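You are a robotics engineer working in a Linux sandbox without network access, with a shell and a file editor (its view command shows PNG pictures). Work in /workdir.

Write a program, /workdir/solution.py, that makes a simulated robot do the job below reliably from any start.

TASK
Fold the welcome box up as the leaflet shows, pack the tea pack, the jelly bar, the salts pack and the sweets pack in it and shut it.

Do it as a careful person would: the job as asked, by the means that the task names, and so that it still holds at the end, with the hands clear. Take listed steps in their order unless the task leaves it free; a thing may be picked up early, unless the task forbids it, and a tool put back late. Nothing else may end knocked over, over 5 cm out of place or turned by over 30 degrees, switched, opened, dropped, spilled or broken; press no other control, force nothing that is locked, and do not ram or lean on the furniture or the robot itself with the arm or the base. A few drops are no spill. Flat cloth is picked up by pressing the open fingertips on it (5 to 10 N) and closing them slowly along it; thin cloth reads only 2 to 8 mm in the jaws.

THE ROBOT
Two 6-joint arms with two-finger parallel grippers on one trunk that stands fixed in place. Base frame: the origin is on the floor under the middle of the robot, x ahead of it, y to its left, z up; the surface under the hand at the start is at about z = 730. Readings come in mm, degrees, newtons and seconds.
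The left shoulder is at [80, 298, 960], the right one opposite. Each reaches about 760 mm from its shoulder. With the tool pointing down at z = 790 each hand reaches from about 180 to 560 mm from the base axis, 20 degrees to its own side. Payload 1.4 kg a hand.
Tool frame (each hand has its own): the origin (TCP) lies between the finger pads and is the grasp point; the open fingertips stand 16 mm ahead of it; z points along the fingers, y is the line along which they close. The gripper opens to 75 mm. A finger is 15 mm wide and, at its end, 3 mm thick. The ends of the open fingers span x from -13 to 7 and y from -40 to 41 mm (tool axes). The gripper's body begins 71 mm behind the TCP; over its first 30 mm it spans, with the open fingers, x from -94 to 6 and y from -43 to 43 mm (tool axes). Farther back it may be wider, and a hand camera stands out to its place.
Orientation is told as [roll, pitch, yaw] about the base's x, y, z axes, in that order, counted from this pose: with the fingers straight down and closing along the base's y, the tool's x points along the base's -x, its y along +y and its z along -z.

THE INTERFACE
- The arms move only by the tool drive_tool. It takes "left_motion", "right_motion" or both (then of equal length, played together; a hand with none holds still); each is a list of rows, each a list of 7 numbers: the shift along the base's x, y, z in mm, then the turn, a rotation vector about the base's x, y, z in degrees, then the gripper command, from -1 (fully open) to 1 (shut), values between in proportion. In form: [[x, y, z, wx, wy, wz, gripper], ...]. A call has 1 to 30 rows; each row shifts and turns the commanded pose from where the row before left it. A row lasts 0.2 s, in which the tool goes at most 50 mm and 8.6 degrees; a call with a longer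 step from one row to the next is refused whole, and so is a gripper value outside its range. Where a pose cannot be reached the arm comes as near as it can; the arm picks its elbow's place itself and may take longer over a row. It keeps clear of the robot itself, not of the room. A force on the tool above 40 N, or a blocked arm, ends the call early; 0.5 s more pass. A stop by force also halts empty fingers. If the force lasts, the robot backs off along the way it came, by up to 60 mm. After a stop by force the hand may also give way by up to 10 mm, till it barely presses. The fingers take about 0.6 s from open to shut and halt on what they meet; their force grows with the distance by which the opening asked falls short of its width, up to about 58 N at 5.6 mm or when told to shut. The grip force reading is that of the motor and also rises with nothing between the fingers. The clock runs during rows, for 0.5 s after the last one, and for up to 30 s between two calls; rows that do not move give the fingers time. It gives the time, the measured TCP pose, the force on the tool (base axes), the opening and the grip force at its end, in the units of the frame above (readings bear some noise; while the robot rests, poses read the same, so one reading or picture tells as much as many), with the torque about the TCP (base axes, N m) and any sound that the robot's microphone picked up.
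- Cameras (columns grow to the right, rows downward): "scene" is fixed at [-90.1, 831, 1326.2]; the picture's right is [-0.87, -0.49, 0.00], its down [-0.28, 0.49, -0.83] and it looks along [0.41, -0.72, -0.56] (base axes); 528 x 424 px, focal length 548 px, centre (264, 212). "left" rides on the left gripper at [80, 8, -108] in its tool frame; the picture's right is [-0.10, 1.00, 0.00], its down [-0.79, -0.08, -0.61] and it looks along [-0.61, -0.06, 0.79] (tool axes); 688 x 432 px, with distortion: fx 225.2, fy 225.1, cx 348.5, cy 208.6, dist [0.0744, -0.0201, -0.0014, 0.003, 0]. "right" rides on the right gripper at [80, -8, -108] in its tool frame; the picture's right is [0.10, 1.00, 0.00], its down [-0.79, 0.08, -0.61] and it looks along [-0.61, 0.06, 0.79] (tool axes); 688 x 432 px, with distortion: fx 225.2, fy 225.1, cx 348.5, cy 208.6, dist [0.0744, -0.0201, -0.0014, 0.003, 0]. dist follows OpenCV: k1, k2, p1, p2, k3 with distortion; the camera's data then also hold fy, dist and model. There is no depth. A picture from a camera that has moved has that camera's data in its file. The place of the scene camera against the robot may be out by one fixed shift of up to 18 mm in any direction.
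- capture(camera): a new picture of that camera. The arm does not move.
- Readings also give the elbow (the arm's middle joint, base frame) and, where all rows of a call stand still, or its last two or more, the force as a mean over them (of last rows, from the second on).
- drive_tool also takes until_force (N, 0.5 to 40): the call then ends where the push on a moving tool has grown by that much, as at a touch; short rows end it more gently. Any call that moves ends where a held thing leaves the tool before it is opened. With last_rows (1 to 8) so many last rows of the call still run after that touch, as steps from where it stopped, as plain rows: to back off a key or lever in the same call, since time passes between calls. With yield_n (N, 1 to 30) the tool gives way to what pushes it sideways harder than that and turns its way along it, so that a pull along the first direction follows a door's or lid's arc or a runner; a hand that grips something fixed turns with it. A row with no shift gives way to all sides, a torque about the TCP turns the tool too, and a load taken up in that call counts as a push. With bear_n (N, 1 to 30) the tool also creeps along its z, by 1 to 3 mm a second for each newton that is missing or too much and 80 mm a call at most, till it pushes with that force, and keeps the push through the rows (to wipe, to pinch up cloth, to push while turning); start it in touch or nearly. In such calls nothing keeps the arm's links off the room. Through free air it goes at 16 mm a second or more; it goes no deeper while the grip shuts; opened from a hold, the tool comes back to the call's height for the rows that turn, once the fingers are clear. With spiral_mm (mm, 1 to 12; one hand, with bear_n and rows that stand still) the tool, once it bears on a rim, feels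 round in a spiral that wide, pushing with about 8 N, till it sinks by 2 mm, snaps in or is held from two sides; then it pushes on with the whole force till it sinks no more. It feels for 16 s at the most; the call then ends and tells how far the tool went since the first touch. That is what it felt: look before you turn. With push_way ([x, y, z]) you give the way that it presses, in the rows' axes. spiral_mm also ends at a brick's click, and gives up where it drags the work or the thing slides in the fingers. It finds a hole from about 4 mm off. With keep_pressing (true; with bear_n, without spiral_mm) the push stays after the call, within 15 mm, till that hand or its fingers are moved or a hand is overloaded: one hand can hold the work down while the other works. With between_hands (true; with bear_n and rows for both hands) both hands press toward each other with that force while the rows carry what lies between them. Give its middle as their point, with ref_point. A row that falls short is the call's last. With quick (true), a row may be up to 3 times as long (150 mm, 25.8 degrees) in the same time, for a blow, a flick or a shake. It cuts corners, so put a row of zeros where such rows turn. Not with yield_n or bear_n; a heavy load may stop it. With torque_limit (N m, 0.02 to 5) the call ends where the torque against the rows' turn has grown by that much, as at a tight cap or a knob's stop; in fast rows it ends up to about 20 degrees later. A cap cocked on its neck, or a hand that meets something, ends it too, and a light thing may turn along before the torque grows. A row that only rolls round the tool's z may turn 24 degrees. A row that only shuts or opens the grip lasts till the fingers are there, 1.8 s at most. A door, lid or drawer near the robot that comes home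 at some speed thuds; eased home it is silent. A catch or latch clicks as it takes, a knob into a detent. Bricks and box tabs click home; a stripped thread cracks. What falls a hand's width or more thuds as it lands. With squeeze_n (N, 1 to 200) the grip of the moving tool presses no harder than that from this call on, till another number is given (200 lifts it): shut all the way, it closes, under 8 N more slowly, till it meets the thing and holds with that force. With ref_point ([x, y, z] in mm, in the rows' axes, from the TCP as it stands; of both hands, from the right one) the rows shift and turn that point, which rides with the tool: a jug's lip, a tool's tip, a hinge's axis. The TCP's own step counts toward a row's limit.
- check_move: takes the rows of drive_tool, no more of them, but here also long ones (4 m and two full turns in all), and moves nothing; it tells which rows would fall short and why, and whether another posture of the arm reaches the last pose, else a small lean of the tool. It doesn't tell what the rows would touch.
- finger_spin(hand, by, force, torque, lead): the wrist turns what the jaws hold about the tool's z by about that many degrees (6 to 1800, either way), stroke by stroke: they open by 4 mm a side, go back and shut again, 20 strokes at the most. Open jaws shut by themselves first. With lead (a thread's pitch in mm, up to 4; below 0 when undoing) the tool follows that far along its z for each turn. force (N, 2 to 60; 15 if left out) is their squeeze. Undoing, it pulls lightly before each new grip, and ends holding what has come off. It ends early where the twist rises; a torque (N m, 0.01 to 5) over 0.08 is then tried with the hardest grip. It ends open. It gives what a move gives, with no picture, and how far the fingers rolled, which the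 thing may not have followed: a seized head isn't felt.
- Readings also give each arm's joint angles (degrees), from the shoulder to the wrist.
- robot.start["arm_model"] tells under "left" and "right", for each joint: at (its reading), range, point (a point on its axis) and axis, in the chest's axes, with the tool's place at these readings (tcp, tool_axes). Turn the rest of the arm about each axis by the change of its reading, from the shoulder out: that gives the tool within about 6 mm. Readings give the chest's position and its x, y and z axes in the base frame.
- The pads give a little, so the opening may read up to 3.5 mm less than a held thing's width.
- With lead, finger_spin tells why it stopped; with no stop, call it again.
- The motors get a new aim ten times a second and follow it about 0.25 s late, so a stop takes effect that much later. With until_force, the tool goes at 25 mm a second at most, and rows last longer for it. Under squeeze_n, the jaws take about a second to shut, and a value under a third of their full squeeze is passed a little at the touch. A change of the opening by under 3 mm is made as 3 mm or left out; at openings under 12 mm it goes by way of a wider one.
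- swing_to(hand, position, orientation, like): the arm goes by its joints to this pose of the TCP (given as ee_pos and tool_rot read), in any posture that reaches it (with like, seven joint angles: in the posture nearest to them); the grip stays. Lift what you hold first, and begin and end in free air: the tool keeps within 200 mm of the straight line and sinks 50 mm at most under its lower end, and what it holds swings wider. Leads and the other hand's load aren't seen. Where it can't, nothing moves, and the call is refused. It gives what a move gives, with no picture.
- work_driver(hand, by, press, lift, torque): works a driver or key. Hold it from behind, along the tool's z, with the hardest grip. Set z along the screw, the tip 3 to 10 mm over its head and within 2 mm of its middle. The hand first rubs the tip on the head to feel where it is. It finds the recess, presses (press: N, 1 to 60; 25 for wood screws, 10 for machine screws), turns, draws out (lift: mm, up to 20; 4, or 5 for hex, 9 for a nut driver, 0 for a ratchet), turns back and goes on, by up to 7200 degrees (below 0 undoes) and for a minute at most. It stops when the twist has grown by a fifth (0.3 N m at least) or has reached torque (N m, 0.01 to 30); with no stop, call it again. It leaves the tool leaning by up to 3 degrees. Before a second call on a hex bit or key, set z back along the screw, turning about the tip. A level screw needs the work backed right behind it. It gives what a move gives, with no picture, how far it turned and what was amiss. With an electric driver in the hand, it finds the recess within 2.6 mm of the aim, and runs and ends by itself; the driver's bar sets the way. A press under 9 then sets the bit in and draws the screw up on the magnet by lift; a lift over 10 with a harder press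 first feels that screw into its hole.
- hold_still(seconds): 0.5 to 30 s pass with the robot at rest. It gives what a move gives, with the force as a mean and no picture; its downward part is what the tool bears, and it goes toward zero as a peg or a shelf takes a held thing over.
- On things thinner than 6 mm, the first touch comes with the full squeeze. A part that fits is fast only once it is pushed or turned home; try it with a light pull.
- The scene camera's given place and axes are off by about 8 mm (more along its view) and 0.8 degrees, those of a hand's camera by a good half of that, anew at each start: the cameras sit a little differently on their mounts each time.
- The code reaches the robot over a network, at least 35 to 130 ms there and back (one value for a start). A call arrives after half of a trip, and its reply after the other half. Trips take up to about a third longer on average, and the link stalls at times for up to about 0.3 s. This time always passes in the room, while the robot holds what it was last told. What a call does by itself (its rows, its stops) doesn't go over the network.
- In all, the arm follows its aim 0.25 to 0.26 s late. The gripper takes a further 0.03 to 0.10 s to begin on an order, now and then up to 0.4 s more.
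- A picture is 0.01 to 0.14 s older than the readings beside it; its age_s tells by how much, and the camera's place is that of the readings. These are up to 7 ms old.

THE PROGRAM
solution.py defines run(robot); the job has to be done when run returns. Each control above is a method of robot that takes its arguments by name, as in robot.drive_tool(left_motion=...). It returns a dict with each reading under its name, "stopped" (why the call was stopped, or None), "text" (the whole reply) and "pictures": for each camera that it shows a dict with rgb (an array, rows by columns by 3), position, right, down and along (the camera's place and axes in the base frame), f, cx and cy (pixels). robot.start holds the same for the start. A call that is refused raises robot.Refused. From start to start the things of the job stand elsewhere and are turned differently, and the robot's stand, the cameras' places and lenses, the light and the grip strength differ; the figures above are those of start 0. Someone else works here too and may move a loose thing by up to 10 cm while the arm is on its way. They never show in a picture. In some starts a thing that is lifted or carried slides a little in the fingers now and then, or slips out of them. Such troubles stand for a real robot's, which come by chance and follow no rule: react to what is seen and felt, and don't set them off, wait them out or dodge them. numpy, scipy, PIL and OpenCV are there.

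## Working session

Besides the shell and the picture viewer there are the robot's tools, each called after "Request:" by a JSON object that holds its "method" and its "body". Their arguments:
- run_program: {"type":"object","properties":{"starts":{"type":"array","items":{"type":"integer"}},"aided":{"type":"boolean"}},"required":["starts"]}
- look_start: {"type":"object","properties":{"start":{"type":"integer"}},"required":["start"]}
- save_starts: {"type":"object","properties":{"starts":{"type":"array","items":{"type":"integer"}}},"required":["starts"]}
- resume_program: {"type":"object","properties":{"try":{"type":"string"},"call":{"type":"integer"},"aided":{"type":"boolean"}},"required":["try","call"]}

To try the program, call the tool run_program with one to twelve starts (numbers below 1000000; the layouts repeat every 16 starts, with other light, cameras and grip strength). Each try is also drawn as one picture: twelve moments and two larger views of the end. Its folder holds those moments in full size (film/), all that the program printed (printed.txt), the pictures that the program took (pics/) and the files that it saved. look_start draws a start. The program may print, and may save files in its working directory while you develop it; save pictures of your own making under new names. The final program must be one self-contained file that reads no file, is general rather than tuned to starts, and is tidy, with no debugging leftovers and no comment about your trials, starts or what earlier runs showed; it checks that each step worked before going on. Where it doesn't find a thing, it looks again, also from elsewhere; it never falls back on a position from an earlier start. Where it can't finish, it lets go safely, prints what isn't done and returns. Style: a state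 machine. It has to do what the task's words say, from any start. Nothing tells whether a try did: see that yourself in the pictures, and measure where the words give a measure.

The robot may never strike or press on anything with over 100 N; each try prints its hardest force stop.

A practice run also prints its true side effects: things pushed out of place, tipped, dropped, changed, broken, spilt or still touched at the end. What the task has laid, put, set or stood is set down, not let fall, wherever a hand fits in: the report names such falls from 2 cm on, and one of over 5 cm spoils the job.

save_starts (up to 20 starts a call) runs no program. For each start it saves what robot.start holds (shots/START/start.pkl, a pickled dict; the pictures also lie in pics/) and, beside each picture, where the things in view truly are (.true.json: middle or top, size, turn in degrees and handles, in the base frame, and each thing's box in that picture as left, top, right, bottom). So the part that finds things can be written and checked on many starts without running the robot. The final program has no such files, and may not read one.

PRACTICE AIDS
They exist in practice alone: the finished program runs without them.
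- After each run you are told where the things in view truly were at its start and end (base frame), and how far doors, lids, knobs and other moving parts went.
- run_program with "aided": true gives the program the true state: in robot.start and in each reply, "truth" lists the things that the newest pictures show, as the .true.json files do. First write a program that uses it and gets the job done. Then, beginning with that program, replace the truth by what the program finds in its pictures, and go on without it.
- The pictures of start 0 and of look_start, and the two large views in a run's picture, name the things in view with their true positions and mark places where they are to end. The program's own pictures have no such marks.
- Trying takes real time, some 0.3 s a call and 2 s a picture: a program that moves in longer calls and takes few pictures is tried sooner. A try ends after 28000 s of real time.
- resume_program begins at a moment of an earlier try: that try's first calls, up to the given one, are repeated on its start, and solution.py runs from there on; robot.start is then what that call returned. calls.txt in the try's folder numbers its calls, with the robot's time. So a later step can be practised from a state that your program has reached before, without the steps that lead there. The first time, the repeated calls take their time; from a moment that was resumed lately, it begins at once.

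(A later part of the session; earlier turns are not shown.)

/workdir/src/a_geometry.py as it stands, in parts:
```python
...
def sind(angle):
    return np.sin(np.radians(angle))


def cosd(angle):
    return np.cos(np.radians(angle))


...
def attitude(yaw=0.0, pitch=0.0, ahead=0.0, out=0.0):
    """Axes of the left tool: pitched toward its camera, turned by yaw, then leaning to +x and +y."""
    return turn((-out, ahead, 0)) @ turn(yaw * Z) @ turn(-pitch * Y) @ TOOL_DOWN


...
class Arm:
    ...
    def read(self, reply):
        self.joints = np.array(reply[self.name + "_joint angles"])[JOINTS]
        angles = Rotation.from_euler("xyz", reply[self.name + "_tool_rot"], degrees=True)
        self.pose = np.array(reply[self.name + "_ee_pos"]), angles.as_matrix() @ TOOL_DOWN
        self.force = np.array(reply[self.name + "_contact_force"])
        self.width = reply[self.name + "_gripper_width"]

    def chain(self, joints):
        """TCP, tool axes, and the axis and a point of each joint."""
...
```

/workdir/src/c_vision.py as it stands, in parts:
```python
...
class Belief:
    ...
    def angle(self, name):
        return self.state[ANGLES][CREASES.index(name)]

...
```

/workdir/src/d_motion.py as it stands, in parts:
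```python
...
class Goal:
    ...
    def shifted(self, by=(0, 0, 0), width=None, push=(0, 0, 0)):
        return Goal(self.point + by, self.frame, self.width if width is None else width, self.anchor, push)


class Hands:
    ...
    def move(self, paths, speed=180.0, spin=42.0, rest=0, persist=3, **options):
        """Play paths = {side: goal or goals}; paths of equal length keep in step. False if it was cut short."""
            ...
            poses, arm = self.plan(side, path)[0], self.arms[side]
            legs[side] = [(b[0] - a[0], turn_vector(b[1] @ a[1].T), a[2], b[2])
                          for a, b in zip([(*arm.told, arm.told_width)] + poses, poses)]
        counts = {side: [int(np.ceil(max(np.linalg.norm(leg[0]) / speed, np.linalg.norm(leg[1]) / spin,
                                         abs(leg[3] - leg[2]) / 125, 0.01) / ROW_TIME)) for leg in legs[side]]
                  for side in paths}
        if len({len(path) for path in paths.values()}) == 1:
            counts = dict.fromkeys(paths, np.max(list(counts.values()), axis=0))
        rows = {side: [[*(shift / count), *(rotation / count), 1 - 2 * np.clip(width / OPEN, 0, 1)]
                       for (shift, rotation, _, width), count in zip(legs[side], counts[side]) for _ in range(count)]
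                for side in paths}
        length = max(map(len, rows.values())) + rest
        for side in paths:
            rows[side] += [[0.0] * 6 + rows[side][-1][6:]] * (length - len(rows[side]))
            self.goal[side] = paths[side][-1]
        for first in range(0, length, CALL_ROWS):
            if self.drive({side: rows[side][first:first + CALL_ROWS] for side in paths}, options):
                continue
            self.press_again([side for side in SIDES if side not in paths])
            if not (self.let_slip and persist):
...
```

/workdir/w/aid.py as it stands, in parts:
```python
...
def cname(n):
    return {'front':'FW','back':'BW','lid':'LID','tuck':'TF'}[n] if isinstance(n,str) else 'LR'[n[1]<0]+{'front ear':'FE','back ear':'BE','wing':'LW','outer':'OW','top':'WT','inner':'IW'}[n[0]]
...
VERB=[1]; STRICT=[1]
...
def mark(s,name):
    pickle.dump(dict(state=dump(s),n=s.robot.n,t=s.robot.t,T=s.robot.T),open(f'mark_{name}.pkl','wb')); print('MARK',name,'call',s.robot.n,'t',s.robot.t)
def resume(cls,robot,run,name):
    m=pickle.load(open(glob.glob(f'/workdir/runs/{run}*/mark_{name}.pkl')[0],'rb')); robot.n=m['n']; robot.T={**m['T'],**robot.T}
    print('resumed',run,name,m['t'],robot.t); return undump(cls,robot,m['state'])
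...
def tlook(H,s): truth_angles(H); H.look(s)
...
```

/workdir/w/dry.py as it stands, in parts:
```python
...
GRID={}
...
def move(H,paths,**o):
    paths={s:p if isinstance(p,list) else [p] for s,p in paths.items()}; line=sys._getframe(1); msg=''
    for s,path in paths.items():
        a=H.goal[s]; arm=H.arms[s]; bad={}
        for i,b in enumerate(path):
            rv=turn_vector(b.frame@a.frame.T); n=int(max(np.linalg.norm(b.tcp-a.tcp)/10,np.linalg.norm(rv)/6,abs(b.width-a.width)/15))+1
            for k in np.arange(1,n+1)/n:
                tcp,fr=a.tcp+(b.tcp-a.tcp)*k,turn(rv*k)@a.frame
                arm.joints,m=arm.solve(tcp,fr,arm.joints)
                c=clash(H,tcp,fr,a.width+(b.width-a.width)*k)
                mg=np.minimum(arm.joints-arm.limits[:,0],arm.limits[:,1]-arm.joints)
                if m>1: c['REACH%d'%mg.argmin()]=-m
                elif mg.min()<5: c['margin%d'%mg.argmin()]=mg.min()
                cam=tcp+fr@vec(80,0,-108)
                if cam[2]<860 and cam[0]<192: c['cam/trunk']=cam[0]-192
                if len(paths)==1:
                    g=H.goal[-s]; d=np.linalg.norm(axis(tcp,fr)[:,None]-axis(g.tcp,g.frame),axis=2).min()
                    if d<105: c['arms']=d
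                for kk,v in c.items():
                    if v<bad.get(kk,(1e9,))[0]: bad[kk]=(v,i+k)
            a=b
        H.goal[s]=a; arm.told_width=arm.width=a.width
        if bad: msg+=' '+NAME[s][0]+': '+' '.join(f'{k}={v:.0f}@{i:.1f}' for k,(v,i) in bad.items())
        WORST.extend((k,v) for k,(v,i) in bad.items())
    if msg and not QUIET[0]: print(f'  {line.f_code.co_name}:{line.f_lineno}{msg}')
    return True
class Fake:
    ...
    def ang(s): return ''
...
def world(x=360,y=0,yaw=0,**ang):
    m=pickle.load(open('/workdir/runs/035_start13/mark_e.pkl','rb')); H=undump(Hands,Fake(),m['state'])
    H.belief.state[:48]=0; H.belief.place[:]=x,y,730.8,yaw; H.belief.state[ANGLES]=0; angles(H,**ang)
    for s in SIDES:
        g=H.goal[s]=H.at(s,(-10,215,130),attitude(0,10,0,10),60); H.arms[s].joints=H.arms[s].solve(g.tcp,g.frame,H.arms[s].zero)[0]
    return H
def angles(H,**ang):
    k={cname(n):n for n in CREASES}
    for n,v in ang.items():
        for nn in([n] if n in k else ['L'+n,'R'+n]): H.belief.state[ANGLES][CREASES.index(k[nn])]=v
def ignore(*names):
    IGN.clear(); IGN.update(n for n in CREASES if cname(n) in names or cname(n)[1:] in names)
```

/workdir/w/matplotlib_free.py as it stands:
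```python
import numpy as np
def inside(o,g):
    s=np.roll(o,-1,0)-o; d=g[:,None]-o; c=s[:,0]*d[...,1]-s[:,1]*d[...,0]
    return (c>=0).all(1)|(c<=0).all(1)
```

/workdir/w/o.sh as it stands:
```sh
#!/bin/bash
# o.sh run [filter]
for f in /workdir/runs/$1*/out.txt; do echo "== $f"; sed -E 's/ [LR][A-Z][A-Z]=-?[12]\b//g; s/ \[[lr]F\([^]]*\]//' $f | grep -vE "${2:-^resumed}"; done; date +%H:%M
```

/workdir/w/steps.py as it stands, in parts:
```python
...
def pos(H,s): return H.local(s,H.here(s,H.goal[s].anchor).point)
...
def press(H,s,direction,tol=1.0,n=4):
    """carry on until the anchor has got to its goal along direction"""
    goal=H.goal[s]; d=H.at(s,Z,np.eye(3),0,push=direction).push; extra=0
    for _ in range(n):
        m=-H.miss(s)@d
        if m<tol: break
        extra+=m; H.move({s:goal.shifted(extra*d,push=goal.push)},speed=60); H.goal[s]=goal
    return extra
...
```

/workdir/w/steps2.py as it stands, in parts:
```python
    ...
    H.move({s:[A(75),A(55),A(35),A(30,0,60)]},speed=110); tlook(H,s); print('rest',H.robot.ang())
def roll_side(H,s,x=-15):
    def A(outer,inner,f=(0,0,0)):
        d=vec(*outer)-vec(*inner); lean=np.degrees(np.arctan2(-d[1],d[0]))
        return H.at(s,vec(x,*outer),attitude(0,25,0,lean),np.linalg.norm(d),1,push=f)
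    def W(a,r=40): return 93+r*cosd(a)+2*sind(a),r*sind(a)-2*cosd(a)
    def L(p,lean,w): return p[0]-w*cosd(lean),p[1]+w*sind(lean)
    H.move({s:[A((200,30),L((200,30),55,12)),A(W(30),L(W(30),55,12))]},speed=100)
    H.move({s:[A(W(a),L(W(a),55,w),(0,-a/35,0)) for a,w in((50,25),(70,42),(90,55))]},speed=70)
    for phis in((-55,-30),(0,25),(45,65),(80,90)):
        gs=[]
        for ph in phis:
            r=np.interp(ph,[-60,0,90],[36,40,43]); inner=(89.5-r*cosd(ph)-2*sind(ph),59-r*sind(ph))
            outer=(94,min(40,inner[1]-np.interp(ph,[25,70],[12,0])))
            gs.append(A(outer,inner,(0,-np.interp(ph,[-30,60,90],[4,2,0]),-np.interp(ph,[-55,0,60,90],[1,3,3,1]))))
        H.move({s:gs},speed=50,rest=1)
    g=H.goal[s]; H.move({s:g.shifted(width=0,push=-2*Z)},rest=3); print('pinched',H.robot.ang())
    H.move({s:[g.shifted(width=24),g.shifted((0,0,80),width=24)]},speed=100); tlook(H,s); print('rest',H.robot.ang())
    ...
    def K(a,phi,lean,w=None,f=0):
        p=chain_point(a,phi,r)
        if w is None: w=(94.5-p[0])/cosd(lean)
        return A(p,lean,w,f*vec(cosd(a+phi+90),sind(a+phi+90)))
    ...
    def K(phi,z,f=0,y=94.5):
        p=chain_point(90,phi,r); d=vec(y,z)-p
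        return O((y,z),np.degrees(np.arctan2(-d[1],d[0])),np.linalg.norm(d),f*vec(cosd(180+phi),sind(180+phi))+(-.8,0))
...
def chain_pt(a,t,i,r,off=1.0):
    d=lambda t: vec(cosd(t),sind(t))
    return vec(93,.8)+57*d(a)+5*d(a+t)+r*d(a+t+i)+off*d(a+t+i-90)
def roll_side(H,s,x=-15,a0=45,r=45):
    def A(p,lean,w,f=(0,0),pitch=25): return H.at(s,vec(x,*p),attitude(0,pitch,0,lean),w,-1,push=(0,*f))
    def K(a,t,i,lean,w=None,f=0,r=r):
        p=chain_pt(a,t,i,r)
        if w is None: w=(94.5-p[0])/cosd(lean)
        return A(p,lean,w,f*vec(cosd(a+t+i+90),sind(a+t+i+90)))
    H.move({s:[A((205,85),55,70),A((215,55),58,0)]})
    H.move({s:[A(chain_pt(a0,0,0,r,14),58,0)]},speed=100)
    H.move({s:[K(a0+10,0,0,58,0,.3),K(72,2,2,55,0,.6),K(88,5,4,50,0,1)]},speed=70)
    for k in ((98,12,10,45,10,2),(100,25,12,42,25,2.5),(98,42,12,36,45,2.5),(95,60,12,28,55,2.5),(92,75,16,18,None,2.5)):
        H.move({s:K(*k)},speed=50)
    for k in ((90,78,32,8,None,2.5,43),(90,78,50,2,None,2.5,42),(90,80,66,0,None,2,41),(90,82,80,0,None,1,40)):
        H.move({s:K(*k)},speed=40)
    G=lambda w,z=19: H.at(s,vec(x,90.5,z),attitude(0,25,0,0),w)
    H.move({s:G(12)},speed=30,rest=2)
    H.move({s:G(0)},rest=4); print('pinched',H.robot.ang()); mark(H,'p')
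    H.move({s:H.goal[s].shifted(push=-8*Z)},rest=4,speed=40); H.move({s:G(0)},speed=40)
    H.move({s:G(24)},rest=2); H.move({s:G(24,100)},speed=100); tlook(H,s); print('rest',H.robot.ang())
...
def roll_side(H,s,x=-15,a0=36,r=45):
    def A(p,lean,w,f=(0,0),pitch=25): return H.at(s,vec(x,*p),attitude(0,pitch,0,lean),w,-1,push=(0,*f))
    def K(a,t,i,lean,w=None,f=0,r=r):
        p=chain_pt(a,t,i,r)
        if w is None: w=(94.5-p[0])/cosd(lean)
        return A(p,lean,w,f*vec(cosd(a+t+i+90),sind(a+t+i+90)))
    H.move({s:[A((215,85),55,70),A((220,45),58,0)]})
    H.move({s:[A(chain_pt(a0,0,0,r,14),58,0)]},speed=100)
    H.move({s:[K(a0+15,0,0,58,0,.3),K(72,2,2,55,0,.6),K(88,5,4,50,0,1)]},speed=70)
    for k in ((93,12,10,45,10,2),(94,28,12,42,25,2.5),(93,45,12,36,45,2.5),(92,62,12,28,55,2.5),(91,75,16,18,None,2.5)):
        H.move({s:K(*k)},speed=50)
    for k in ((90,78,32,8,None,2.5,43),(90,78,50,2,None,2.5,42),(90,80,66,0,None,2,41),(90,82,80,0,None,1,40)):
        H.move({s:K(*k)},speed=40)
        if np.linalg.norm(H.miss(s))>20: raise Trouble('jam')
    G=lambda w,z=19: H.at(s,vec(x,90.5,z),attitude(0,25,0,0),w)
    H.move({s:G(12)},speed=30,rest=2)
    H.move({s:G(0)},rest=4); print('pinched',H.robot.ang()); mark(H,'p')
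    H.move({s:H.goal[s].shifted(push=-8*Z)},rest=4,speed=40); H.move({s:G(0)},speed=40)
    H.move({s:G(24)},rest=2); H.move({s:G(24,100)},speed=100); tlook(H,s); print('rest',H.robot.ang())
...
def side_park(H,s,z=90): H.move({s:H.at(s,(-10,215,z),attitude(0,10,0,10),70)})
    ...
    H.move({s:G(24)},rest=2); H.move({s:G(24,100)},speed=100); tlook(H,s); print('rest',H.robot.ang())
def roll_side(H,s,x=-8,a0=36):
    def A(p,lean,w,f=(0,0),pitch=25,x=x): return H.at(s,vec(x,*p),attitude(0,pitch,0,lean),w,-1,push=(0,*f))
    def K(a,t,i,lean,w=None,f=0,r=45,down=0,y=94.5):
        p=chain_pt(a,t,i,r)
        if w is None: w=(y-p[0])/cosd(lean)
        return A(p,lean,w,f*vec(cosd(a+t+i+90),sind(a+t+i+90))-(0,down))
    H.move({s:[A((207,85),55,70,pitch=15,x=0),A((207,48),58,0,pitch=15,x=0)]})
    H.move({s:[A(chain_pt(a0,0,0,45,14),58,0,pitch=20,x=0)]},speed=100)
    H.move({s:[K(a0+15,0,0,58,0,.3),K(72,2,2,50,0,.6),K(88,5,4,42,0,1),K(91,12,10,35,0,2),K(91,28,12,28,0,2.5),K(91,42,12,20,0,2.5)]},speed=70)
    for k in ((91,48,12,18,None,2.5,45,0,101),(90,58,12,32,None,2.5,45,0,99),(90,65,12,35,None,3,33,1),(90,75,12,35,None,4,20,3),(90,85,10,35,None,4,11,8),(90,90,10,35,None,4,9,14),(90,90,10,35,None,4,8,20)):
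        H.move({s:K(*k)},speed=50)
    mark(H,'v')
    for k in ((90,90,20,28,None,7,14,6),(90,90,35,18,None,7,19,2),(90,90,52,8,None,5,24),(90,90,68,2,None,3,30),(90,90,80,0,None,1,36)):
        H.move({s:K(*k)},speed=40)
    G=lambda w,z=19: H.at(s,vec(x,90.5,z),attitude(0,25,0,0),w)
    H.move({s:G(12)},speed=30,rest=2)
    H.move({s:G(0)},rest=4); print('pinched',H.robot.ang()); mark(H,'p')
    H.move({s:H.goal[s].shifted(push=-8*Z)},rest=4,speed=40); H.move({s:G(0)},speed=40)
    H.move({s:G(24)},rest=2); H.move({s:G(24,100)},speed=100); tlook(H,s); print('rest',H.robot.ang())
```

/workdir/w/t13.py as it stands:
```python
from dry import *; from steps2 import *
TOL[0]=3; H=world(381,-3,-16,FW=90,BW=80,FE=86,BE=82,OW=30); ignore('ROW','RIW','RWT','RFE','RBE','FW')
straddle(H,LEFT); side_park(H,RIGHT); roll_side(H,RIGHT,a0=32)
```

Request:
{"method": "resume_program", "body": {"try": "044_start13", "call": 167, "aided": true}}

```text
start 13: the program ran to its end; ended at 324 s after 11 calls; force stops 0; side effects: welcome box is still touched; welcome box front is still touched; welcome box right roll is still touched; picture: runs/047_start13/film.png
truly, at the start (base frame, mm): welcome box middle [361.0, -5.0, 731.0], turned -91.0 degrees; tea pack middle [442.0, 287.0, 738.0], turned -10.0 degrees; welcome box inside top [365.0, -6.0, 732.0], turned -91.0 degrees; jelly bar middle [342.0, 247.0, 738.0], turned -78.0 degrees; salts pack middle [350.0, -344.0, 738.0], turned 119.0 degrees; sweets pack middle [513.0, -325.0, 738.0], turned 50.0 degrees; welcome box right wall top middle [358.0, -158.0, 731.0], turned to 0.0 degrees (shut 90.0, open 0.0); welcome box right outer wall middle [359.0, -127.0, 731.0], turned to -0.0 degrees (shut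 90.0, open 0.0); welcome box right inner wall middle [358.0, -189.0, 731.0], turned to 0.0 degrees (shut 90.0, open 0.0); welcome box right back ear middle [442.0, -122.0, 731.0], turned to 0.0 degrees (shut 90.0, open 0.0); welcome box right front ear middle [276.0, -120.0, 731.0], turned to -0.0 degrees (shut 90.0, open 0.0); welcome box left front ear middle [280.0, 111.0, 731.0], turned to -0.0 degrees (shut 90.0, open 0.0); welcome box left outer wall middle [363.0, 116.0, 731.0], turned to -0.0 degrees (shut 90.0, open 0.0); welcome box left wall top middle [363.0, 147.0, 731.0], turned to 0.0 degrees (shut 90.0, open 0.0); welcome box left inner wall middle [364.0, 178.0, 731.0], turned to 0.0 degrees (shut 90.0, open 0.0); welcome box back wall middle [445.0, -7.0, 731.0], turned to -0.0 degrees (shut 90.0, open 0.0)
truly, at the end (base frame, mm): welcome box middle [382.0, -2.0, 731.0], turned -106.0 degrees; tea pack middle [453.0, 377.0, 738.0], turned -11.0 degrees; welcome box inside top [386.0, -3.0, 732.0], turned -106.0 degrees; jelly bar middle [342.0, 379.0, 738.0], turned -78.0 degrees; salts pack middle [350.0, -344.0, 738.0], turned 119.0 degrees; sweets pack middle [513.0, -325.0, 738.0], turned 50.0 degrees; welcome box right wall top middle [357.0, -88.0, 789.0], turned to 62.7 degrees (shut 90.0, open 0.0); welcome box right inner wall middle [364.0, -62.0, 802.0], turned to 1.4 degrees (shut 90.0, open 0.0); welcome box front wall middle [328.0, 14.0, 759.0], turned to 90.1 degrees (shut 90.0, open 0.0); welcome box right outer wall middle [356.0, -91.0, 760.0], turned to 91.1 degrees (shut 90.0, open 0.0); welcome box right front ear middle [327.0, -69.0, 758.0], turned to 116.8 degrees (shut 90.0, open 0.0); welcome box left front ear middle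 [378.0, 96.0, 758.0], turned to 85.7 degrees (shut 90.0, open 0.0); welcome box right back ear middle [394.0, -97.0, 762.0], turned to 98.1 degrees (shut 90.0, open 0.0); welcome box left outer wall middle [415.0, 111.0, 746.0], turned to 30.5 degrees (shut 90.0, open 0.0); welcome box left back ear middle [445.0, 78.0, 762.0], turned to 80.8 degrees (shut 90.0, open 0.0); welcome box back wall middle [441.0, -20.0, 759.0], turned to 78.2 degrees (shut 90.0, open 0.0)
truly, parts that move: welcome box right wall top turns from 90 (shut) to 0 (open) degrees: 0 at the start, 0 to 62.7 on the way, 62.7 at the end; welcome box right outer wall turns from 90 (shut) to 0 (open) degrees: -0 at the start, -0 to 91.2 on the way, 91.1 at the end; welcome box right inner wall turns from 90 (shut) to 0 (open) degrees: 0 at the start, 0 to 14.5 on the way, 1.4 at the end; welcome box right back ear turns from 90 (shut) to 0 (open) degrees: 0 at the start, 0 to 98.1 on the way, 98.1 at the end; welcome box right front ear turns from 90 (shut) to 0 (open) degrees: -0 at the start, -0 to 117 on the way, 116.8 at the end; welcome box left front ear turns from 90 (shut) to 0 (open) degrees: -0 at the start, -0 to 86 on the way, 85.7 at the end; welcome box left outer wall turns from 90 (shut) to 0 (open) degrees: -0 at the start, -0 to 33.7 on the way, 30.5 at the end; welcome box left wall top turns from 90 (shut) to 0 (open) degrees: 0 at the start, 0 to 1.1 on the way, 1 at the end
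```

```bash
cd /workdir; w/o.sh 047 | sed -E 's/ (LFE|LBE|LOW|RLW)=-?[0-9]+//g'
```

```text
== /workdir/runs/047_start13/out.txt
168  look r 156/241 d (0 1 1) P (382 -1 731 -16) FW~75 BW~81 LFE~80 LBE~81 LOW~34 RFE~80 RBE~82 RLW~-18 ROW~35 | B(382 -4 0)-16 FW=74 BW=80 RFE=80
[-8.1 26.2  0.1]
169 l(-14 27 0) e(-5 2 -2) F(-2 1 14) w49.9 B(381 -3 0)-16 FW=90 BW=79 RFE=86
170 r(1 210 48) e(0 -3 0) F(1 0 0) B(381 -3 0)-16 FW=90 BW=79 ROW=32 RFE=86
171 r(0 192 45) e(0 -1 0) F(0 0 -1) B(381 -3 0)-16 FW=90 ROW=32 BW=79 RBE=82
172 r(-8 50 90) e(1 2 2) F(0 -1 2) B(381 -3 0)-16 RIW=14 FW=90 RWT=42 ROW=90 RFE=90 RBE=93 BW=78
173 r(-10 49 82) e(-2 1 -1) F(1 0 1) w54.2 B(381 -3 0)-17 RWT=22 FW=90 ROW=83 RFE=89 RBE=88 BW=78
174 r(-13 40 95) e(-3 8 18) F(-8 -6 19) w60.7 B(381 -3 0)-17 RWT=59 FW=90 ROW=91 RFE=111 RBE=97 BW=78
175 r(-13 53 88) e(-4 5 19) F(-12 -10 26) w46.3 B(381 -3 0)-16 RWT=61 FW=90 ROW=91 RFE=117 RBE=98 BW=78
176 r(-12 64 77) e(-3 5 15) F(-10 -9 26) w31.7 B(382 -2 0)-16 RWT=62 FW=90 ROW=91 RFE=117 RBE=98 BW=78
 !!   row 3 (row 3: the arm would meet the robot's body; short by 4.0 mm and 1.0 degrees) off [60, 91]
  at stop [('(-13 28 0)', '(0 0 15)'), ('(-13 73 70)', '(-7 -6 23)')] B(382 -2 0)-16 RWT=62 FW=90 ROW=91 RFE=117 RBE=98 BW=78
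  after ['(-1 0 14)', '(-7 -6 23)']
Trouble stop ['run:7', 'roll_side:360', 'move:87']
13:23
```

```bash
cd /workdir; python - <<'E'
s=open('src/d_motion.py').read()
old=s[s.index("        rows = {side: [[*(shift / count)"):s.index("        length = max(map(len")]
new='''        rows = {side: [[*(shift / count), *(rotation / count), 1 - 2 * np.clip(width / OPEN, 0, 1)]
                       for (shift, rotation, first, last), count in zip(legs[side], counts[side])
                       for width in np.linspace(first, last, count + 1)[1:]] for side in paths}
'''
s=s.replace(old,new); open('src/d_motion.py','w').write(s)
s=open('w/steps2.py').read()
i=s.rindex('def roll_side'); t=s[i:]
a=t.index("    H.move({s:[K(a0+15"); b=t.index("        H.move({s:K(*k)},speed=50)")
t=t[:a]+'''    H.move({s:[K(a0+15,0,0,52,0,.3,38),K(68,2,2,40,0,.6,38),K(74,2,2,34,48,.6,40)]},speed=70)
    H.move({s:[K(88,5,4,32,48,1),K(91,12,10,30,48,2),K(91,28,12,26,50,2.5)]},speed=70)
    for k in ((91,45,12,24,None,2.5,45,0,101),(90,58,12,30,None,2.5,45,0,98),(90,65,12,33,None,3,33,1),(90,75,12,33,None,4,20,3),(90,85,10,33,None,4,11,8),(90,90,10,33,None,4,9,14),(90,90,10,33,None,4,8,20)):
'''+t[b:]
t=t.replace("x=-8,a0=36","x=0,a0=36").replace("pitch=25,x=x","pitch=20,x=x")
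open('w/steps2.py','w').write(s[:i]+t)
E
sed -i 's/TOL\[0\]=3/TOL[0]=8/' w/t13.py; python w/t13.py
```

```text
pinched 
rest 
```

Request:
{"method": "resume_program", "body": {"try": "044_start13", "call": 167, "aided": true}}

```text
start 13: the program ran to its end; ended at 326 s after 13 calls; force stops 0; side effects: welcome box is still touched; welcome box front is still touched; welcome box right inner is still touched; picture: runs/048_start13/film.png
truly, at the start (base frame, mm): welcome box middle [361.0, -5.0, 731.0], turned -91.0 degrees; tea pack middle [442.0, 287.0, 738.0], turned -10.0 degrees; welcome box inside top [365.0, -6.0, 732.0], turned -91.0 degrees; jelly bar middle [342.0, 247.0, 738.0], turned -78.0 degrees; salts pack middle [350.0, -344.0, 738.0], turned 119.0 degrees; sweets pack middle [513.0, -325.0, 738.0], turned 50.0 degrees; welcome box right wall top middle [358.0, -158.0, 731.0], turned to 0.0 degrees (shut 90.0, open 0.0); welcome box right outer wall middle [359.0, -127.0, 731.0], turned to -0.0 degrees (shut 90.0, open 0.0); welcome box right inner wall middle [358.0, -189.0, 731.0], turned to 0.0 degrees (shut 90.0, open 0.0); welcome box right back ear middle [442.0, -122.0, 731.0], turned to 0.0 degrees (shut 90.0, open 0.0); welcome box right front ear middle [276.0, -120.0, 731.0], turned to -0.0 degrees (shut 90.0, open 0.0); welcome box left front ear middle [280.0, 111.0, 731.0], turned to -0.0 degrees (shut 90.0, open 0.0); welcome box left outer wall middle [363.0, 116.0, 731.0], turned to -0.0 degrees (shut 90.0, open 0.0); welcome box left wall top middle [363.0, 147.0, 731.0], turned to 0.0 degrees (shut 90.0, open 0.0); welcome box left inner wall middle [364.0, 178.0, 731.0], turned to 0.0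 degrees (shut 90.0, open 0.0); welcome box back wall middle [445.0, -7.0, 731.0], turned to -0.0 degrees (shut 90.0, open 0.0)
truly, at the end (base frame, mm): welcome box middle [381.0, -4.0, 731.0], turned -107.0 degrees; tea pack middle [453.0, 377.0, 738.0], turned -11.0 degrees; welcome box inside top [385.0, -5.0, 732.0], turned -107.0 degrees; jelly bar middle [342.0, 379.0, 738.0], turned -78.0 degrees; salts pack middle [350.0, -344.0, 738.0], turned 119.0 degrees; sweets pack middle [513.0, -325.0, 738.0], turned 50.0 degrees; welcome box right wall top middle [354.0, -92.0, 790.0], turned to 49.8 degrees (shut 90.0, open 0.0); welcome box right outer wall middle [354.0, -94.0, 760.0], turned to 89.0 degrees (shut 90.0, open 0.0); welcome box right inner wall middle [359.0, -77.0, 767.0], turned to 100.2 degrees (shut 90.0, open 0.0); welcome box right front ear middle [325.0, -82.0, 758.0], turned to 89.5 degrees (shut 90.0, open 0.0); welcome box front wall middle [327.0, 12.0, 759.0], turned to 90.9 degrees (shut 90.0, open 0.0); welcome box right back ear middle [390.0, -102.0, 762.0], turned to 89.2 degrees (shut 90.0, open 0.0); welcome box left front ear middle [377.0, 93.0, 758.0], turned to 86.9 degrees (shut 90.0, open 0.0); welcome box left outer wall middle [415.0, 110.0, 745.0], turned to 29.2 degrees (shut 90.0, open 0.0); welcome box left back ear middle [443.0, 76.0, 762.0], turned to 80.8 degrees (shut 90.0, open 0.0); welcome box back wall middle [440.0, -21.0, 759.0], turned to 79.2 degrees (shut 90.0, open 0.0)
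truly, parts that move: welcome box right wall top turns from 90 (shut) to 0 (open) degrees: 0 at the start, 0 to 69.7 on the way, 49.8 at the end; welcome box right outer wall turns from 90 (shut) to 0 (open) degrees: -0 at the start, -0 to 90.4 on the way, 89 at the end; welcome box right inner wall turns from 90 (shut) to 0 (open) degrees: 0 at the start, 0 to 100.2 on the way, 100.2 at the end; welcome box right back ear turns from 90 (shut) to 0 (open) degrees: 0 at the start, 0 to 94.9 on the way, 89.2 at the end; welcome box right front ear turns from 90 (shut) to 0 (open) degrees: -0 at the start, -0 to 90 on the way, 89.5 at the end; welcome box left front ear turns from 90 (shut) to 0 (open) degrees: -0 at the start, -0 to 86.9 on the way, 86.9 at the end; welcome box left outer wall turns from 90 (shut) to 0 (open) degrees: -0 at the start, -0 to 33.7 on the way, 29.2 at the end; welcome box left wall top turns from 90 (shut) to 0 (open) degrees: 0 at the start, 0 to 1.1 on the way, 1 at the end
```

```bash
cd /workdir; w/o.sh 048 | sed -E 's/ (LFE|LBE|LOW|RLW)=-?[0-9]+//g'
```

```text
== /workdir/runs/048_start13/out.txt
168  look r 156/241 d (0 1 1) P (382 -1 731 -16) FW~75 BW~81 LFE~80 LBE~81 LOW~34 RFE~80 RBE~82 RLW~-18 ROW~35 | B(382 -4 0)-16 FW=74 BW=80 RFE=80
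[-8.1 26.2  0.1]
169 l(-12 27 0) e(-4 2 -1) F(-2 0 13) w50.6 B(381 -3 0)-16 FW=90 BW=80 RFE=85
170 r(1 209 48) e(0 -2 0) F(0 0 1) B(381 -3 0)-16 FW=90 BW=80 ROW=31 RFE=86
171 r(-1 192 46) e(-1 -1 1) F(-1 -1 0) B(381 -3 0)-16 FW=90 ROW=31 BW=80 RBE=82
172 r(0 119 99) e(0 0 0) F(1 -1 -1) w47.8 B(381 -3 0)-16 RIW=4 FW=90 RWT=4 ROW=74 RBE=85 RFE=89
173 r(0 58 97) e(1 3 1) F(0 -1 2) w50.9 B(381 -3 0)-16 RIW=14 FW=90 RWT=31 ROW=90 RBE=92 RFE=90
174 r(-1 50 87) e(0 1 1) F(0 -1 1) w54.7 B(381 -3 0)-16 RIW=14 RWT=45 FW=91 ROW=90 RBE=93 RFE=90
175 r(-1 47 76) e(-1 0 0) F(1 -1 3) w57.8 B(381 -3 0)-16 RIW=13 RWT=59 FW=91 ROW=90 RBE=95 RFE=90
176 r(-4 59 65) e(-5 -1 -3) F(2 0 3) w45.1 B(381 -3 0)-16 RWT=70 RIW=16 ROW=87 FW=91 RFE=89 RBE=90
177 r(-4 74 53) e(-6 -4 -8) F(1 3 1) w31.2 B(381 -3 0)-16 RWT=59 ROW=87 RIW=57 FW=91 RFE=89 RBE=89 BW=78
178 r(-8 85 44) e(-10 -5 -14) F(3 3 5) w21.6 B(381 -4 0)-17 RWT=50 ROW=89 RIW=98 RFE=90 FW=91 RBE=89 BW=79
 !!   row 4 (row 4: the arm would meet the robot's body; short by 10.0 mm and 2.0 degrees) off [61, 98]
  at stop [('(-13 26 0)', '(0 -1 12)'), ('(-8 86 44)', '(3 8 6)')] B(381 -4 0)-17 RWT=49 ROW=89 RIW=100 RFE=90 FW=91 RBE=89 BW=79
  after ['(-2 -1 13)', '(4 7 5)']
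Trouble stop ['run:7', 'roll_side:361', 'move:87']
13:25
```

```bash
cd /workdir; w/o.sh 033 | cut -c1-150 | grep -nE "peak|rest|W=1[0-9][0-9]" | head -40; grep -h "on the way" runs/0[23]*/printed.txt runs/0[23]*/*.txt 2>/dev/null | head -3; ls runs/033_start13 | head -30
```

```text
17:42 r(24 98 18) e(-17 4 -7) F(1 -1 0) w1.2 B(355 10 3)24/2 RBE=5 RLW=-29 BW=122
18:43 r(23 98 20) e(-10 7 4) F(-3 -3 12) w1.7 B(365 18 8)19/6 RLW=-36 BW=142
19:peak B(368 18 10)18/6 RBE=-3 RLW=-37 LBE=-7 BW=142
24:rest B(369 -5 0)28 RBE=11 RLW=-18
43:peak B(406 -8 4)-13/2 RFE=45 ROW=-4 RBE=11 FW=76 RLW=-18 BW=70
47:rest B(421 -14 0)-11 RFE=23 RBE=11 FW=41 RLW=-18 BW=70
58:81 r(-33 103 27) e(6 3 1) F(0 -1 2) w1.0 B(380 3 0)-13 RBE=11 FW=124 RLW=-18 BW=71
59:82 r(-24 102 31) e(7 4 16) F(-2 -1 11) w1.2 B(382 2 9)-14/8 RBE=11 FW=141 RLW=-18 BW=70
60:peak B(381 2 9)-14/7 RFE=-3 RBE=11 FW=142 RLW=-18 BW=69 LFE=-5
61:84 r(-50 105 33) e(2 2 2) F(1 -1 0) w1.0 B(374 1 0)-13 RBE=11 FW=100 RLW=-18 BW=69
65:rest B(395 -8 0)-13 RFE=10 RBE=11 RLW=-18 FW=82 BW=69
calls.txt
film
film.png
mark_b2.pkl
mark_f1.pkl
mark_f2.pkl
o026.jpg
o029.jpg
o048.jpg
o051.jpg
o054.jpg
o071.jpg
o074.jpg
o087.jpg
out.txt
p026.pkl
p029.pkl
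p048.pkl
p051.pkl
p054.pkl
p071.pkl
p074.pkl
p087.pkl
pics
printed.txt
solution.py
```

```bash
cd /workdir; cat w/film.py; ls runs/044_start13/film runs/048_start13/film; python - <<'E'
import cv2,glob,numpy as np
fs=sorted(glob.glob('/workdir/runs/044_start13/film/*'))
g=lambda f: (255*(cv2.imread(f)/255.)**.6).astype(np.uint8)
ims=[cv2.resize(g(f)[20:330,170:480],None,fx=2,fy=2,interpolation=cv2.INTER_CUBIC) for f in (fs[5],fs[10])]
cv2.imwrite('/workdir/w/t.png',np.hstack(ims))
E
```

```text
#!/usr/bin/env python3
# film.py run cols i j k ...
import sys,glob,cv2,numpy as np
fs=sorted(glob.glob('/workdir/runs/'+sys.argv[1]+'*/film/*.png')); print([f.split('/')[-1] for f in fs])
c=int(sys.argv[2]); ims=[cv2.imread(fs[int(i)])[:,70:570] for i in sys.argv[3:]]
ims+=[0*ims[0]]*(-len(ims)%c); cv2.imwrite('/workdir/w/t.png',np.vstack([np.hstack(ims[i:i+c]) for i in range(0,len(ims),c)]))
runs/044_start13/film:
00_151s.png
01_159s.png
02_178s.png
03_188s.png
04_199s.png
05_211s.png
06_238s.png
07_253s.png
08_267s.png
09_281s.png
10_313s.png
11_323s.png

runs/048_start13/film:
00_302s.png
01_302s.png
02_302s.png
03_319s.png
04_319s.png
05_319s.png
06_319s.png
07_319s.png
08_319s.png
09_326s.png
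10_326s.png
11_326s.png
```

View /workdir/w/t.png

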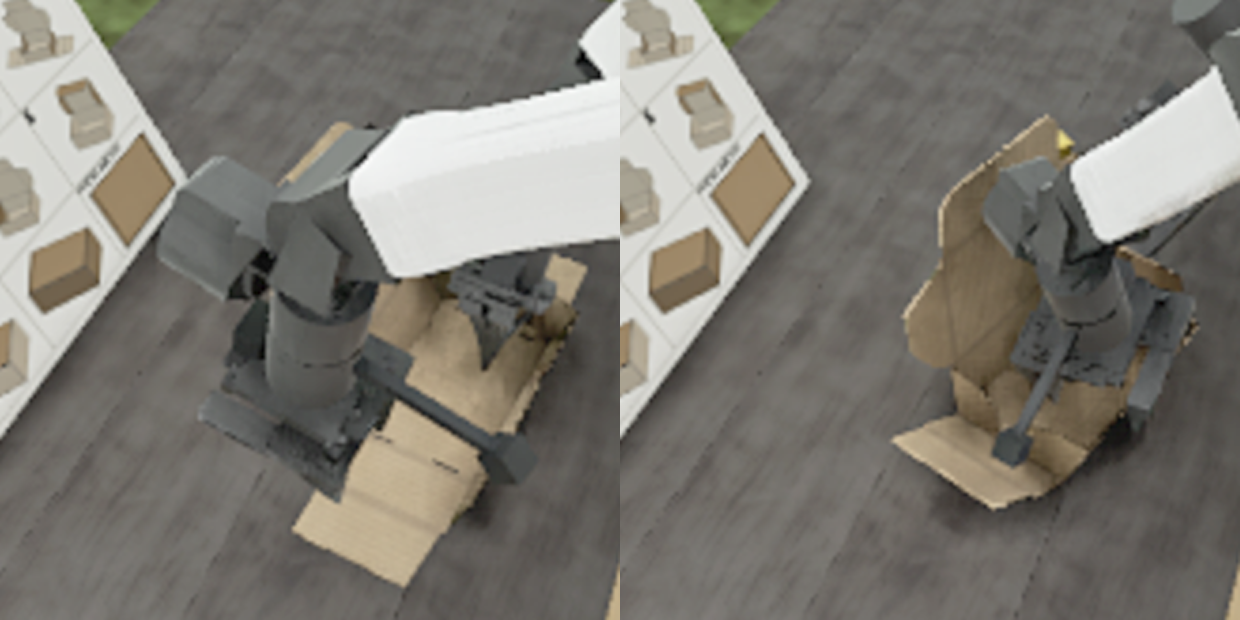

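```bash
cd /workdir; python - <<'E'
s=open('w/dry.py').read()
s=s.replace("                mg=np.minimum(arm.joints","""                _,_,ax,pv=arm.chain(arm.joints); wc=pv[5]+ax[5]*((pv[4]-pv[5])@ax[5]); d=ax[4]*np.sign(ax[4]@(wc-pv[2])); mo=wc+np.outer([20,45,62],d); F=H.belief.frames
                for pn in('lid','tuck',('wing',1),('wing',-1)):
                    dd=np.linalg.norm((GRID[pn]@F[pn][0].T+F[pn][1])[:,None]-mo,axis=2).min()-36
                    if dd<TOL[0]: c['motor/'+cname(pn)]=dd
                mg=np.minimum(arm.joints""")
open('w/dry.py','w').write(s)
E
cat >> w/steps2.py <<'E'
def clamp_goal(H,o,w,z,f=0,y=90.5): return H.at(o,(1,y,z),attitude(0,32),w,push=-f*Z)
def clamp_down(H,o):
    H.move({o:clamp_goal(H,o,50,95,y=95)}); tlook(H,o)
    H.move({o:[clamp_goal(H,o,34,70,y=95),clamp_goal(H,o,34,18,y=95),clamp_goal(H,o,12,14,y=92),clamp_goal(H,o,12,1.6,6,y=91)]},speed=80)
def pull_back(H,s,top=93):
    a0=H.belief.angle('back')
    def A(a,up=0): return H.at(s,vec(56+219*cosd(a),45,219*sind(a)+up),attitude(-90,25,np.interp(a,[50,95],[-32,-8])),70,1,anchor=vec(0,0,-10))
    H.move({s:[H.at(s,(0,130,260),attitude(-90,25,-10),70),A(90,45),A(a0,55),A(a0-9,30),A(a0-9)]})
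    H.move({s:[A(a) for a in np.linspace(a0,top,4)]},speed=130,rest=1); press(H,s,-X,2,2)
    H.move({-s:clamp_goal(H,-s,0,1.6,4)},rest=5,squeeze_n=10); H.move({-s:clamp_goal(H,-s,0,1.6,14)})
    H.move({s:[A(84),A(84,50),H.at(s,(-20,120,260),attitude(-90,25,-10),75)]}); print('pulled',H.robot.ang())
def push_front(H,s,y=52,F=12,x=-2):
    R=attitude(-90,30,0,0); A=lambda x,z,w,f=0: H.at(s,(x,y,z),R,w,1,push=-f*Z)
    H.move({s:A(x-6,110,75)}); tlook(H,s)
    H.move({s:A(x-6,22,75)},speed=110); H.move({s:[A(x,0,75),A(x,1.6,75,F)]},speed=80)
    x=pos(H,s)[0]; H.move({s:[A(x,1.6,w,F) for w in np.linspace(75,x+56,3)[1:]]},speed=20,rest=2)
    H.move({-s:H.goal[-s]},rest=2,squeeze_n=200)
    H.move({s:[A(x,1.6,x+56),A(x-4,8,70),A(x-4,110,70)]},speed=120); print('pushed',H.robot.ang())
def roll_side(H,s,x=-10,a0=36):
    def A(p,lean,w,f=(0,0),pitch=25,x=x): return H.at(s,vec(x,*p),attitude(0,pitch,0,lean),w,-1,push=(0,*f))
    def K(a,t,i,lean,w=None,f=0,r=45,y=94.5):
        p=chain_pt(a,t,i,r)
        if w is None: w=(y-p[0])/cosd(lean)
        return A(p,lean,w,f*vec(cosd(a+t+i+90),sind(a+t+i+90)))
    H.move({s:[A((207,85),55,70,pitch=15,x=0),A((207,48),58,0,pitch=15,x=0)]})
    H.move({s:[A(chain_pt(a0,0,0,45,14),58,0,pitch=20,x=0)]},speed=100)
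    H.move({s:[K(a0+15,0,0,52,0,.3,38),K(68,2,2,40,0,.6,38),K(74,2,2,34,48,.6,40)]},speed=70)
    H.move({s:[K(88,5,4,32,48,1),K(91,12,10,30,48,2),K(91,28,12,26,50,2.5)]},speed=70)
    for k in ((91,45,12,24,None,2.5,45,101),(90,60,12,28,None,2.5,45,98),(90,76,12,22,None,2.5,42),(90,88,14,16,None,2.5,38),(90,90,30,10,None,2.5,36),(90,90,50,4,None,2.5,36),(90,90,66,0,None,2,36),(90,90,80,0,None,1,36)):
        H.move({s:K(*k)},speed=50)
    G=lambda w,z=21: H.at(s,vec(x,90.5,z),attitude(0,25,0,0),w)
    H.move({s:G(0)},rest=4); print('pinched',H.robot.ang()); mark(H,'p')
    H.move({s:G(24)},rest=2); H.move({s:G(24,100)},speed=100); tlook(H,s); print('rest',H.robot.ang())
E
cat > w/t13.py <<'E'
from dry import *; from steps2 import *
TOL[0]=8; H=world(376,-6,-7,FW=69,BW=58,FE=81,BE=82,OW=35); ignore('ROW','RIW','RWT','FE','BE','FW','LOW')
side_park(H,RIGHT); clamp_down(H,LEFT); pull_back(H,RIGHT); print('90'); angles(H,BW=90); clamp_down(H,LEFT); side_park(H,RIGHT,200); push_front(H,RIGHT); angles(H,FW=90);side_park(H,RIGHT); roll_side(H,RIGHT,a0=32)
E
python w/t13.py
```

```text
  pull_back:377 r: tip/TF=-2@4.0 tip/LID=-3@4.2 fin/TF=-1@4.2 fin/LID=-5@5.0
  pull_back:378 r: tip/LID=-2@0.2 fin/LID=-2@0.2 fin/TF=-2@1.2 tip/TF=-2@1.2
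pulled 
90
  push_front:384 r: cam/RIW=5@1.0
  push_front:384 r: cam/RIW=-8@1.0
  push_front:385 r: cam/RIW=-8@1.0 motor/TF=7@2.0
  push_front:387 r: cam/RIW=-7@1.0 motor/TF=7@1.0
pushed 
  roll_side:399 r: web/TF=8@1.0
  roll_side:399 r: web/LID=8@1.0 web/TF=8@0.5 web/RLW=8@1.0
  roll_side:399 r: web/RLW=8@0.5 web/LID=8@1.0
  roll_side:399 r: web/LID=8@0.5 web/RLW=8@0.5
  roll_side:399 r: web/LID=8@1.0
  roll_side:401 r: web/RLW=8@1.0
pinched 
  roll_side:402 r: web/RLW=8@0.5
  roll_side:402 r: web/LID=8@0.1 web/RLW=8@0.2 web/TF=8@1.0
rest 
```

```bash
cd /workdir; python - <<'E'
s=open('w/steps2.py').read()
i=s.rindex('def pull_back'); t=s[i:]
t=t.replace("attitude(-90,25,np.interp(a,[50,95],[-32,-8])),70,1,anchor=vec(0,0,-10))","attitude(0,np.interp(a,[50,95],[34,18])),0,anchor=vec(6.5,0,-8))")
t=t.replace("H.at(s,(0,130,260),attitude(-90,25,-10),70),A(90,45),A(a0,55),A(a0-9,30),A(a0-9)","H.at(s,(0,130,250),attitude(0,20),0),A(80,45),A(a0-6,50),A(a0-6)")
t=t.replace("H.at(s,(-20,120,260),attitude(-90,25,-10),75)","H.at(s,(-10,120,250),attitude(0,20),75)")
t=t.replace("y=52,F=12","y=38,F=12").replace("attitude(-90,30,0,0)","attitude(-90,22,0,0)").replace("def roll_side(H,s,x=-10","def roll_side(H,s,x=-15")
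open('w/steps2.py','w').write(s[:i]+t)
E
sed -i 's/side_park(H,RIGHT,200); //' w/t13.py; python w/t13.py
```

```text
  pull_back:377 r: fin/TF=8@4.0
  pull_back:378 r: fin/TF=-1@1.2 tip/TF=-3@1.4
pulled 
90
pushed 
  side_park:313 r: web/TF=4@0.4 bod/TF=4@0.4
pinched 
rest 
```

```bash
cd /workdir; cat > solution.py <<'E'
import sys; sys.path.insert(0,'/workdir/w')
from steps2 import *
@main
def run(robot,st):
    H=resume(Hands,robot,'043_start13','r2'); VERB[0]=1
    side_park(H,RIGHT,130)
    g=H.goal[LEFT]; H.move({LEFT:[g.shifted(),g.shifted((0,0,100))]},speed=120)
    clamp_down(H,LEFT); pull_back(H,RIGHT); push_front(H,RIGHT)
    H.move({RIGHT:H.at(RIGHT,(-20,190,115),attitude(-90,10),70)}); side_park(H,RIGHT); mark(H,'b'); tlook(H,RIGHT); roll_side(H,RIGHT,a0=32); mark(H,'s2')
E
```

```text
(no output)
```

Request:
{"method": "resume_program", "body": {"try": "043_start13", "call": 157, "aided": true}}

```text
start 13: the program ran to its end; ended at 310 s after 14 calls; force stops 0; side effects: welcome box is still touched; welcome box left front ear is still touched; welcome box left back ear is still touched; welcome box left side is still touched; picture: runs/049_start13/film.png
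truly, at the start (base frame, mm): welcome box middle [361.0, -5.0, 731.0], turned -91.0 degrees; tea pack middle [442.0, 287.0, 738.0], turned -10.0 degrees; welcome box inside top [365.0, -6.0, 732.0], turned -91.0 degrees; jelly bar middle [342.0, 247.0, 738.0], turned -78.0 degrees; salts pack middle [350.0, -344.0, 738.0], turned 119.0 degrees; sweets pack middle [513.0, -325.0, 738.0], turned 50.0 degrees; welcome box right wall top middle [358.0, -158.0, 731.0], turned to 0.0 degrees (shut 90.0, open 0.0); welcome box right outer wall middle [359.0, -127.0, 731.0], turned to -0.0 degrees (shut 90.0, open 0.0); welcome box right inner wall middle [358.0, -189.0, 731.0], turned to 0.0 degrees (shut 90.0, open 0.0); welcome box right back ear middle [442.0, -122.0, 731.0], turned to 0.0 degrees (shut 90.0, open 0.0); welcome box right front ear middle [276.0, -120.0, 731.0], turned to -0.0 degrees (shut 90.0, open 0.0); welcome box left front ear middle [280.0, 111.0, 731.0], turned to -0.0 degrees (shut 90.0, open 0.0); welcome box left outer wall middle [363.0, 116.0, 731.0], turned to -0.0 degrees (shut 90.0, open 0.0); welcome box left wall top middle [363.0, 147.0, 731.0], turned to 0.0 degrees (shut 90.0, open 0.0); welcome box left inner wall middle [364.0, 178.0, 731.0], turned to 0.0 degrees (shut 90.0, open 0.0); welcome box back wall middle [445.0, -7.0, 731.0], turned to -0.0 degrees (shut 90.0, open 0.0)
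truly, at the end (base frame, mm): welcome box middle [377.0, -5.0, 731.0], turned -96.0 degrees; tea pack middle [453.0, 377.0, 738.0], turned -11.0 degrees; welcome box inside top [381.0, -5.0, 732.0], turned -96.0 degrees; jelly bar middle [342.0, 379.0, 738.0], turned -78.0 degrees; sweets pack middle [513.0, -325.0, 738.0], turned 50.0 degrees; welcome box left outer wall middle [389.0, 117.0, 731.0], turned to 0.0 degrees (shut 90.0, open 0.0); welcome box left back ear middle [417.0, 85.0, 757.0], turned to 84.5 degrees (shut 90.0, open 0.0); welcome box left front ear middle [344.0, 93.0, 765.0], turned to 83.6 degrees (shut 90.0, open 0.0); welcome box left wall top middle [393.0, 147.0, 731.0], turned to 0.9 degrees (shut 90.0, open 0.0); welcome box front wall middle [311.0, 2.0, 757.0], turned to 68.8 degrees (shut 90.0, open 0.0); welcome box right front ear middle [324.0, -95.0, 765.0], turned to 79.8 degrees (shut 90.0, open 0.0); welcome box left inner wall middle [396.0, 177.0, 732.0], turned to 0.9 degrees (shut 90.0, open 0.0); welcome box lid middle [428.0, -10.0, 843.0], turned to 1.3 degrees (shut 90.0, open 0.0); welcome box left lid wing middle [440.0, 96.0, 845.0], turned to -1.5 degrees (shut 90.0, open 0.0); welcome box back wall middle [432.0, -11.0, 760.0], turned to 91.6 degrees (shut 90.0, open 0.0); welcome box right back ear middle [398.0, -99.0, 757.0], turned to 88.1 degrees (shut 90.0, open 0.0)
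truly, parts that move: welcome box right wall top turns from 90 (shut) to 0 (open) degrees: 0 at the start, 0 to 1.1 on the way, 1.1 at the end; welcome box right outer wall turns from 90 (shut) to 0 (open) degrees: -0 at the start, -0 to 36.6 on the way, 36.6 at the end; welcome box right inner wall turns from 90 (shut) to 0 (open) degrees: 0 at the start, 0 to 1.2 on the way, 1.2 at the end; welcome box right back ear turns from 90 (shut) to 0 (open) degrees: 0 at the start, 0 to 88.1 on the way, 88.1 at the end; welcome box right front ear turns from 90 (shut) to 0 (open) degrees: -0 at the start, -0 to 79.8 on the way, 79.8 at the end; welcome box left front ear turns from 90 (shut) to 0 (open) degrees: -0 at the start, -0 to 83.6 on the way, 83.6 at the end; welcome box left outer wall turns from 90 (shut) to 0 (open) degrees: -0 at the start, -0 to 35.2 on the way, 0 at the end; welcome box left wall top turns from 90 (shut) to 0 (open) degrees: 0 at the start, 0 to 1.1 on the way, 0.9 at the end
```

```bash
cd /workdir; w/o.sh 049 | sed -E 's/ (RLW)=-?[0-9]+//g' | cut -c1-170
```

```text
== /workdir/runs/049_start13/out.txt
158 r(-12 216 129) e(-2 -1 -1) F(-1 -1 0) w69.6 B(376 -5 0)-7 FW=69 LFE=81 LOW=35 LBE=81 BW=58 RFE=80
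159 l(-16 32 101) e(-1 5 0) F(-2 0 -1) B(376 -5 0)-7 LFE=81 FW=69 LBE=81 BW=58 LOW=35
160 l(0 94 94) e(-1 0 -1) F(1 0 0) w50.4 B(376 -5 0)-7 LFE=81 LBE=81 LOW=35 FW=69 BW=58
161  look l 135/233 d (0 -3 -2) P (374 -4 731 -6) FW~69 BW~58 LFE~81 LBE~81 LOW~36 RFE~80 RBE~82 RLW~-18 ROW~37 RWT~2 RIW~2 | B(376 -5 0)-7 LFE=81 LBE=81 LOW=35 FW=69 BW=
162 l(-7 96 2) e(-8 6 0) F(-2 0 10) w11.5 B(376 -6 0)-6 LFE=81 LBE=81 FW=69 BW=59
163 r(188 44 169) e(-3 1 -4) F(1 0 1) B(376 -6 0)-6 LFE=81 LBE=81 FW=69 BW=59
164 r(45 45 217) e(0 0 -2) F(2 0 1) B(376 -6 0)-6 LBE=81 LFE=81 TF=1 LID=4 BW=91
165 l(-7 93 2) e(-7 3 1) F(0 0 6) w1.7 B(376 -5 0)-6 LBE=84 LFE=84 TF=1 LID=4 BW=91
166 l(-9 92 0) e(-10 2 -2) F(-3 3 16) w1.7 B(377 -5 0)-6 LBE=84 LFE=84 TF=1 LID=3 BW=92
167 r(-10 122 247) e(0 -2 -3) F(1 1 1) B(377 -5 0)-6 LBE=84 LFE=84 BW=92 FW=69 TF=1
pulled B(377 -5 0)-6 LBE=84 LFE=84 BW=92 FW=69 TF=1
168 r(-8 41 110) e(-1 -3 0) F(-2 0 0) B(377 -5 0)-6 LBE=84 LFE=84 RFE=80 FW=69 BW=92
169  look r 70/111 d (-2 -1 1) P (375 -4 731 -6) FW~69 BW~92 LFE~84 LBE~84 RFE~80 RBE~82 RLW~-18 ROW~37 RWT~2 RIW~2 | B(377 -5 0)-6 LBE=84 LFE=84 RFE=80 FW=69 BW=92 TF=1
 !!   row 2 (row 2: the arm would meet the other arm; short by 5.0 mm and 0.0 degrees) off [61, 59]
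  at stop [('(-9 93 0)', '(-2 -1 14)'), ('(-9 37 81)', '(0 -1 -1)')] B(377 -5 0)-6 LBE=84 LFE=84 FW=69 RFE=80 BW=92 RBE=88
  after ['(-2 1 15)', '(0 0 0)']
Trouble stop ['run:8', 'push_front:384', 'move:87']
13:34
```

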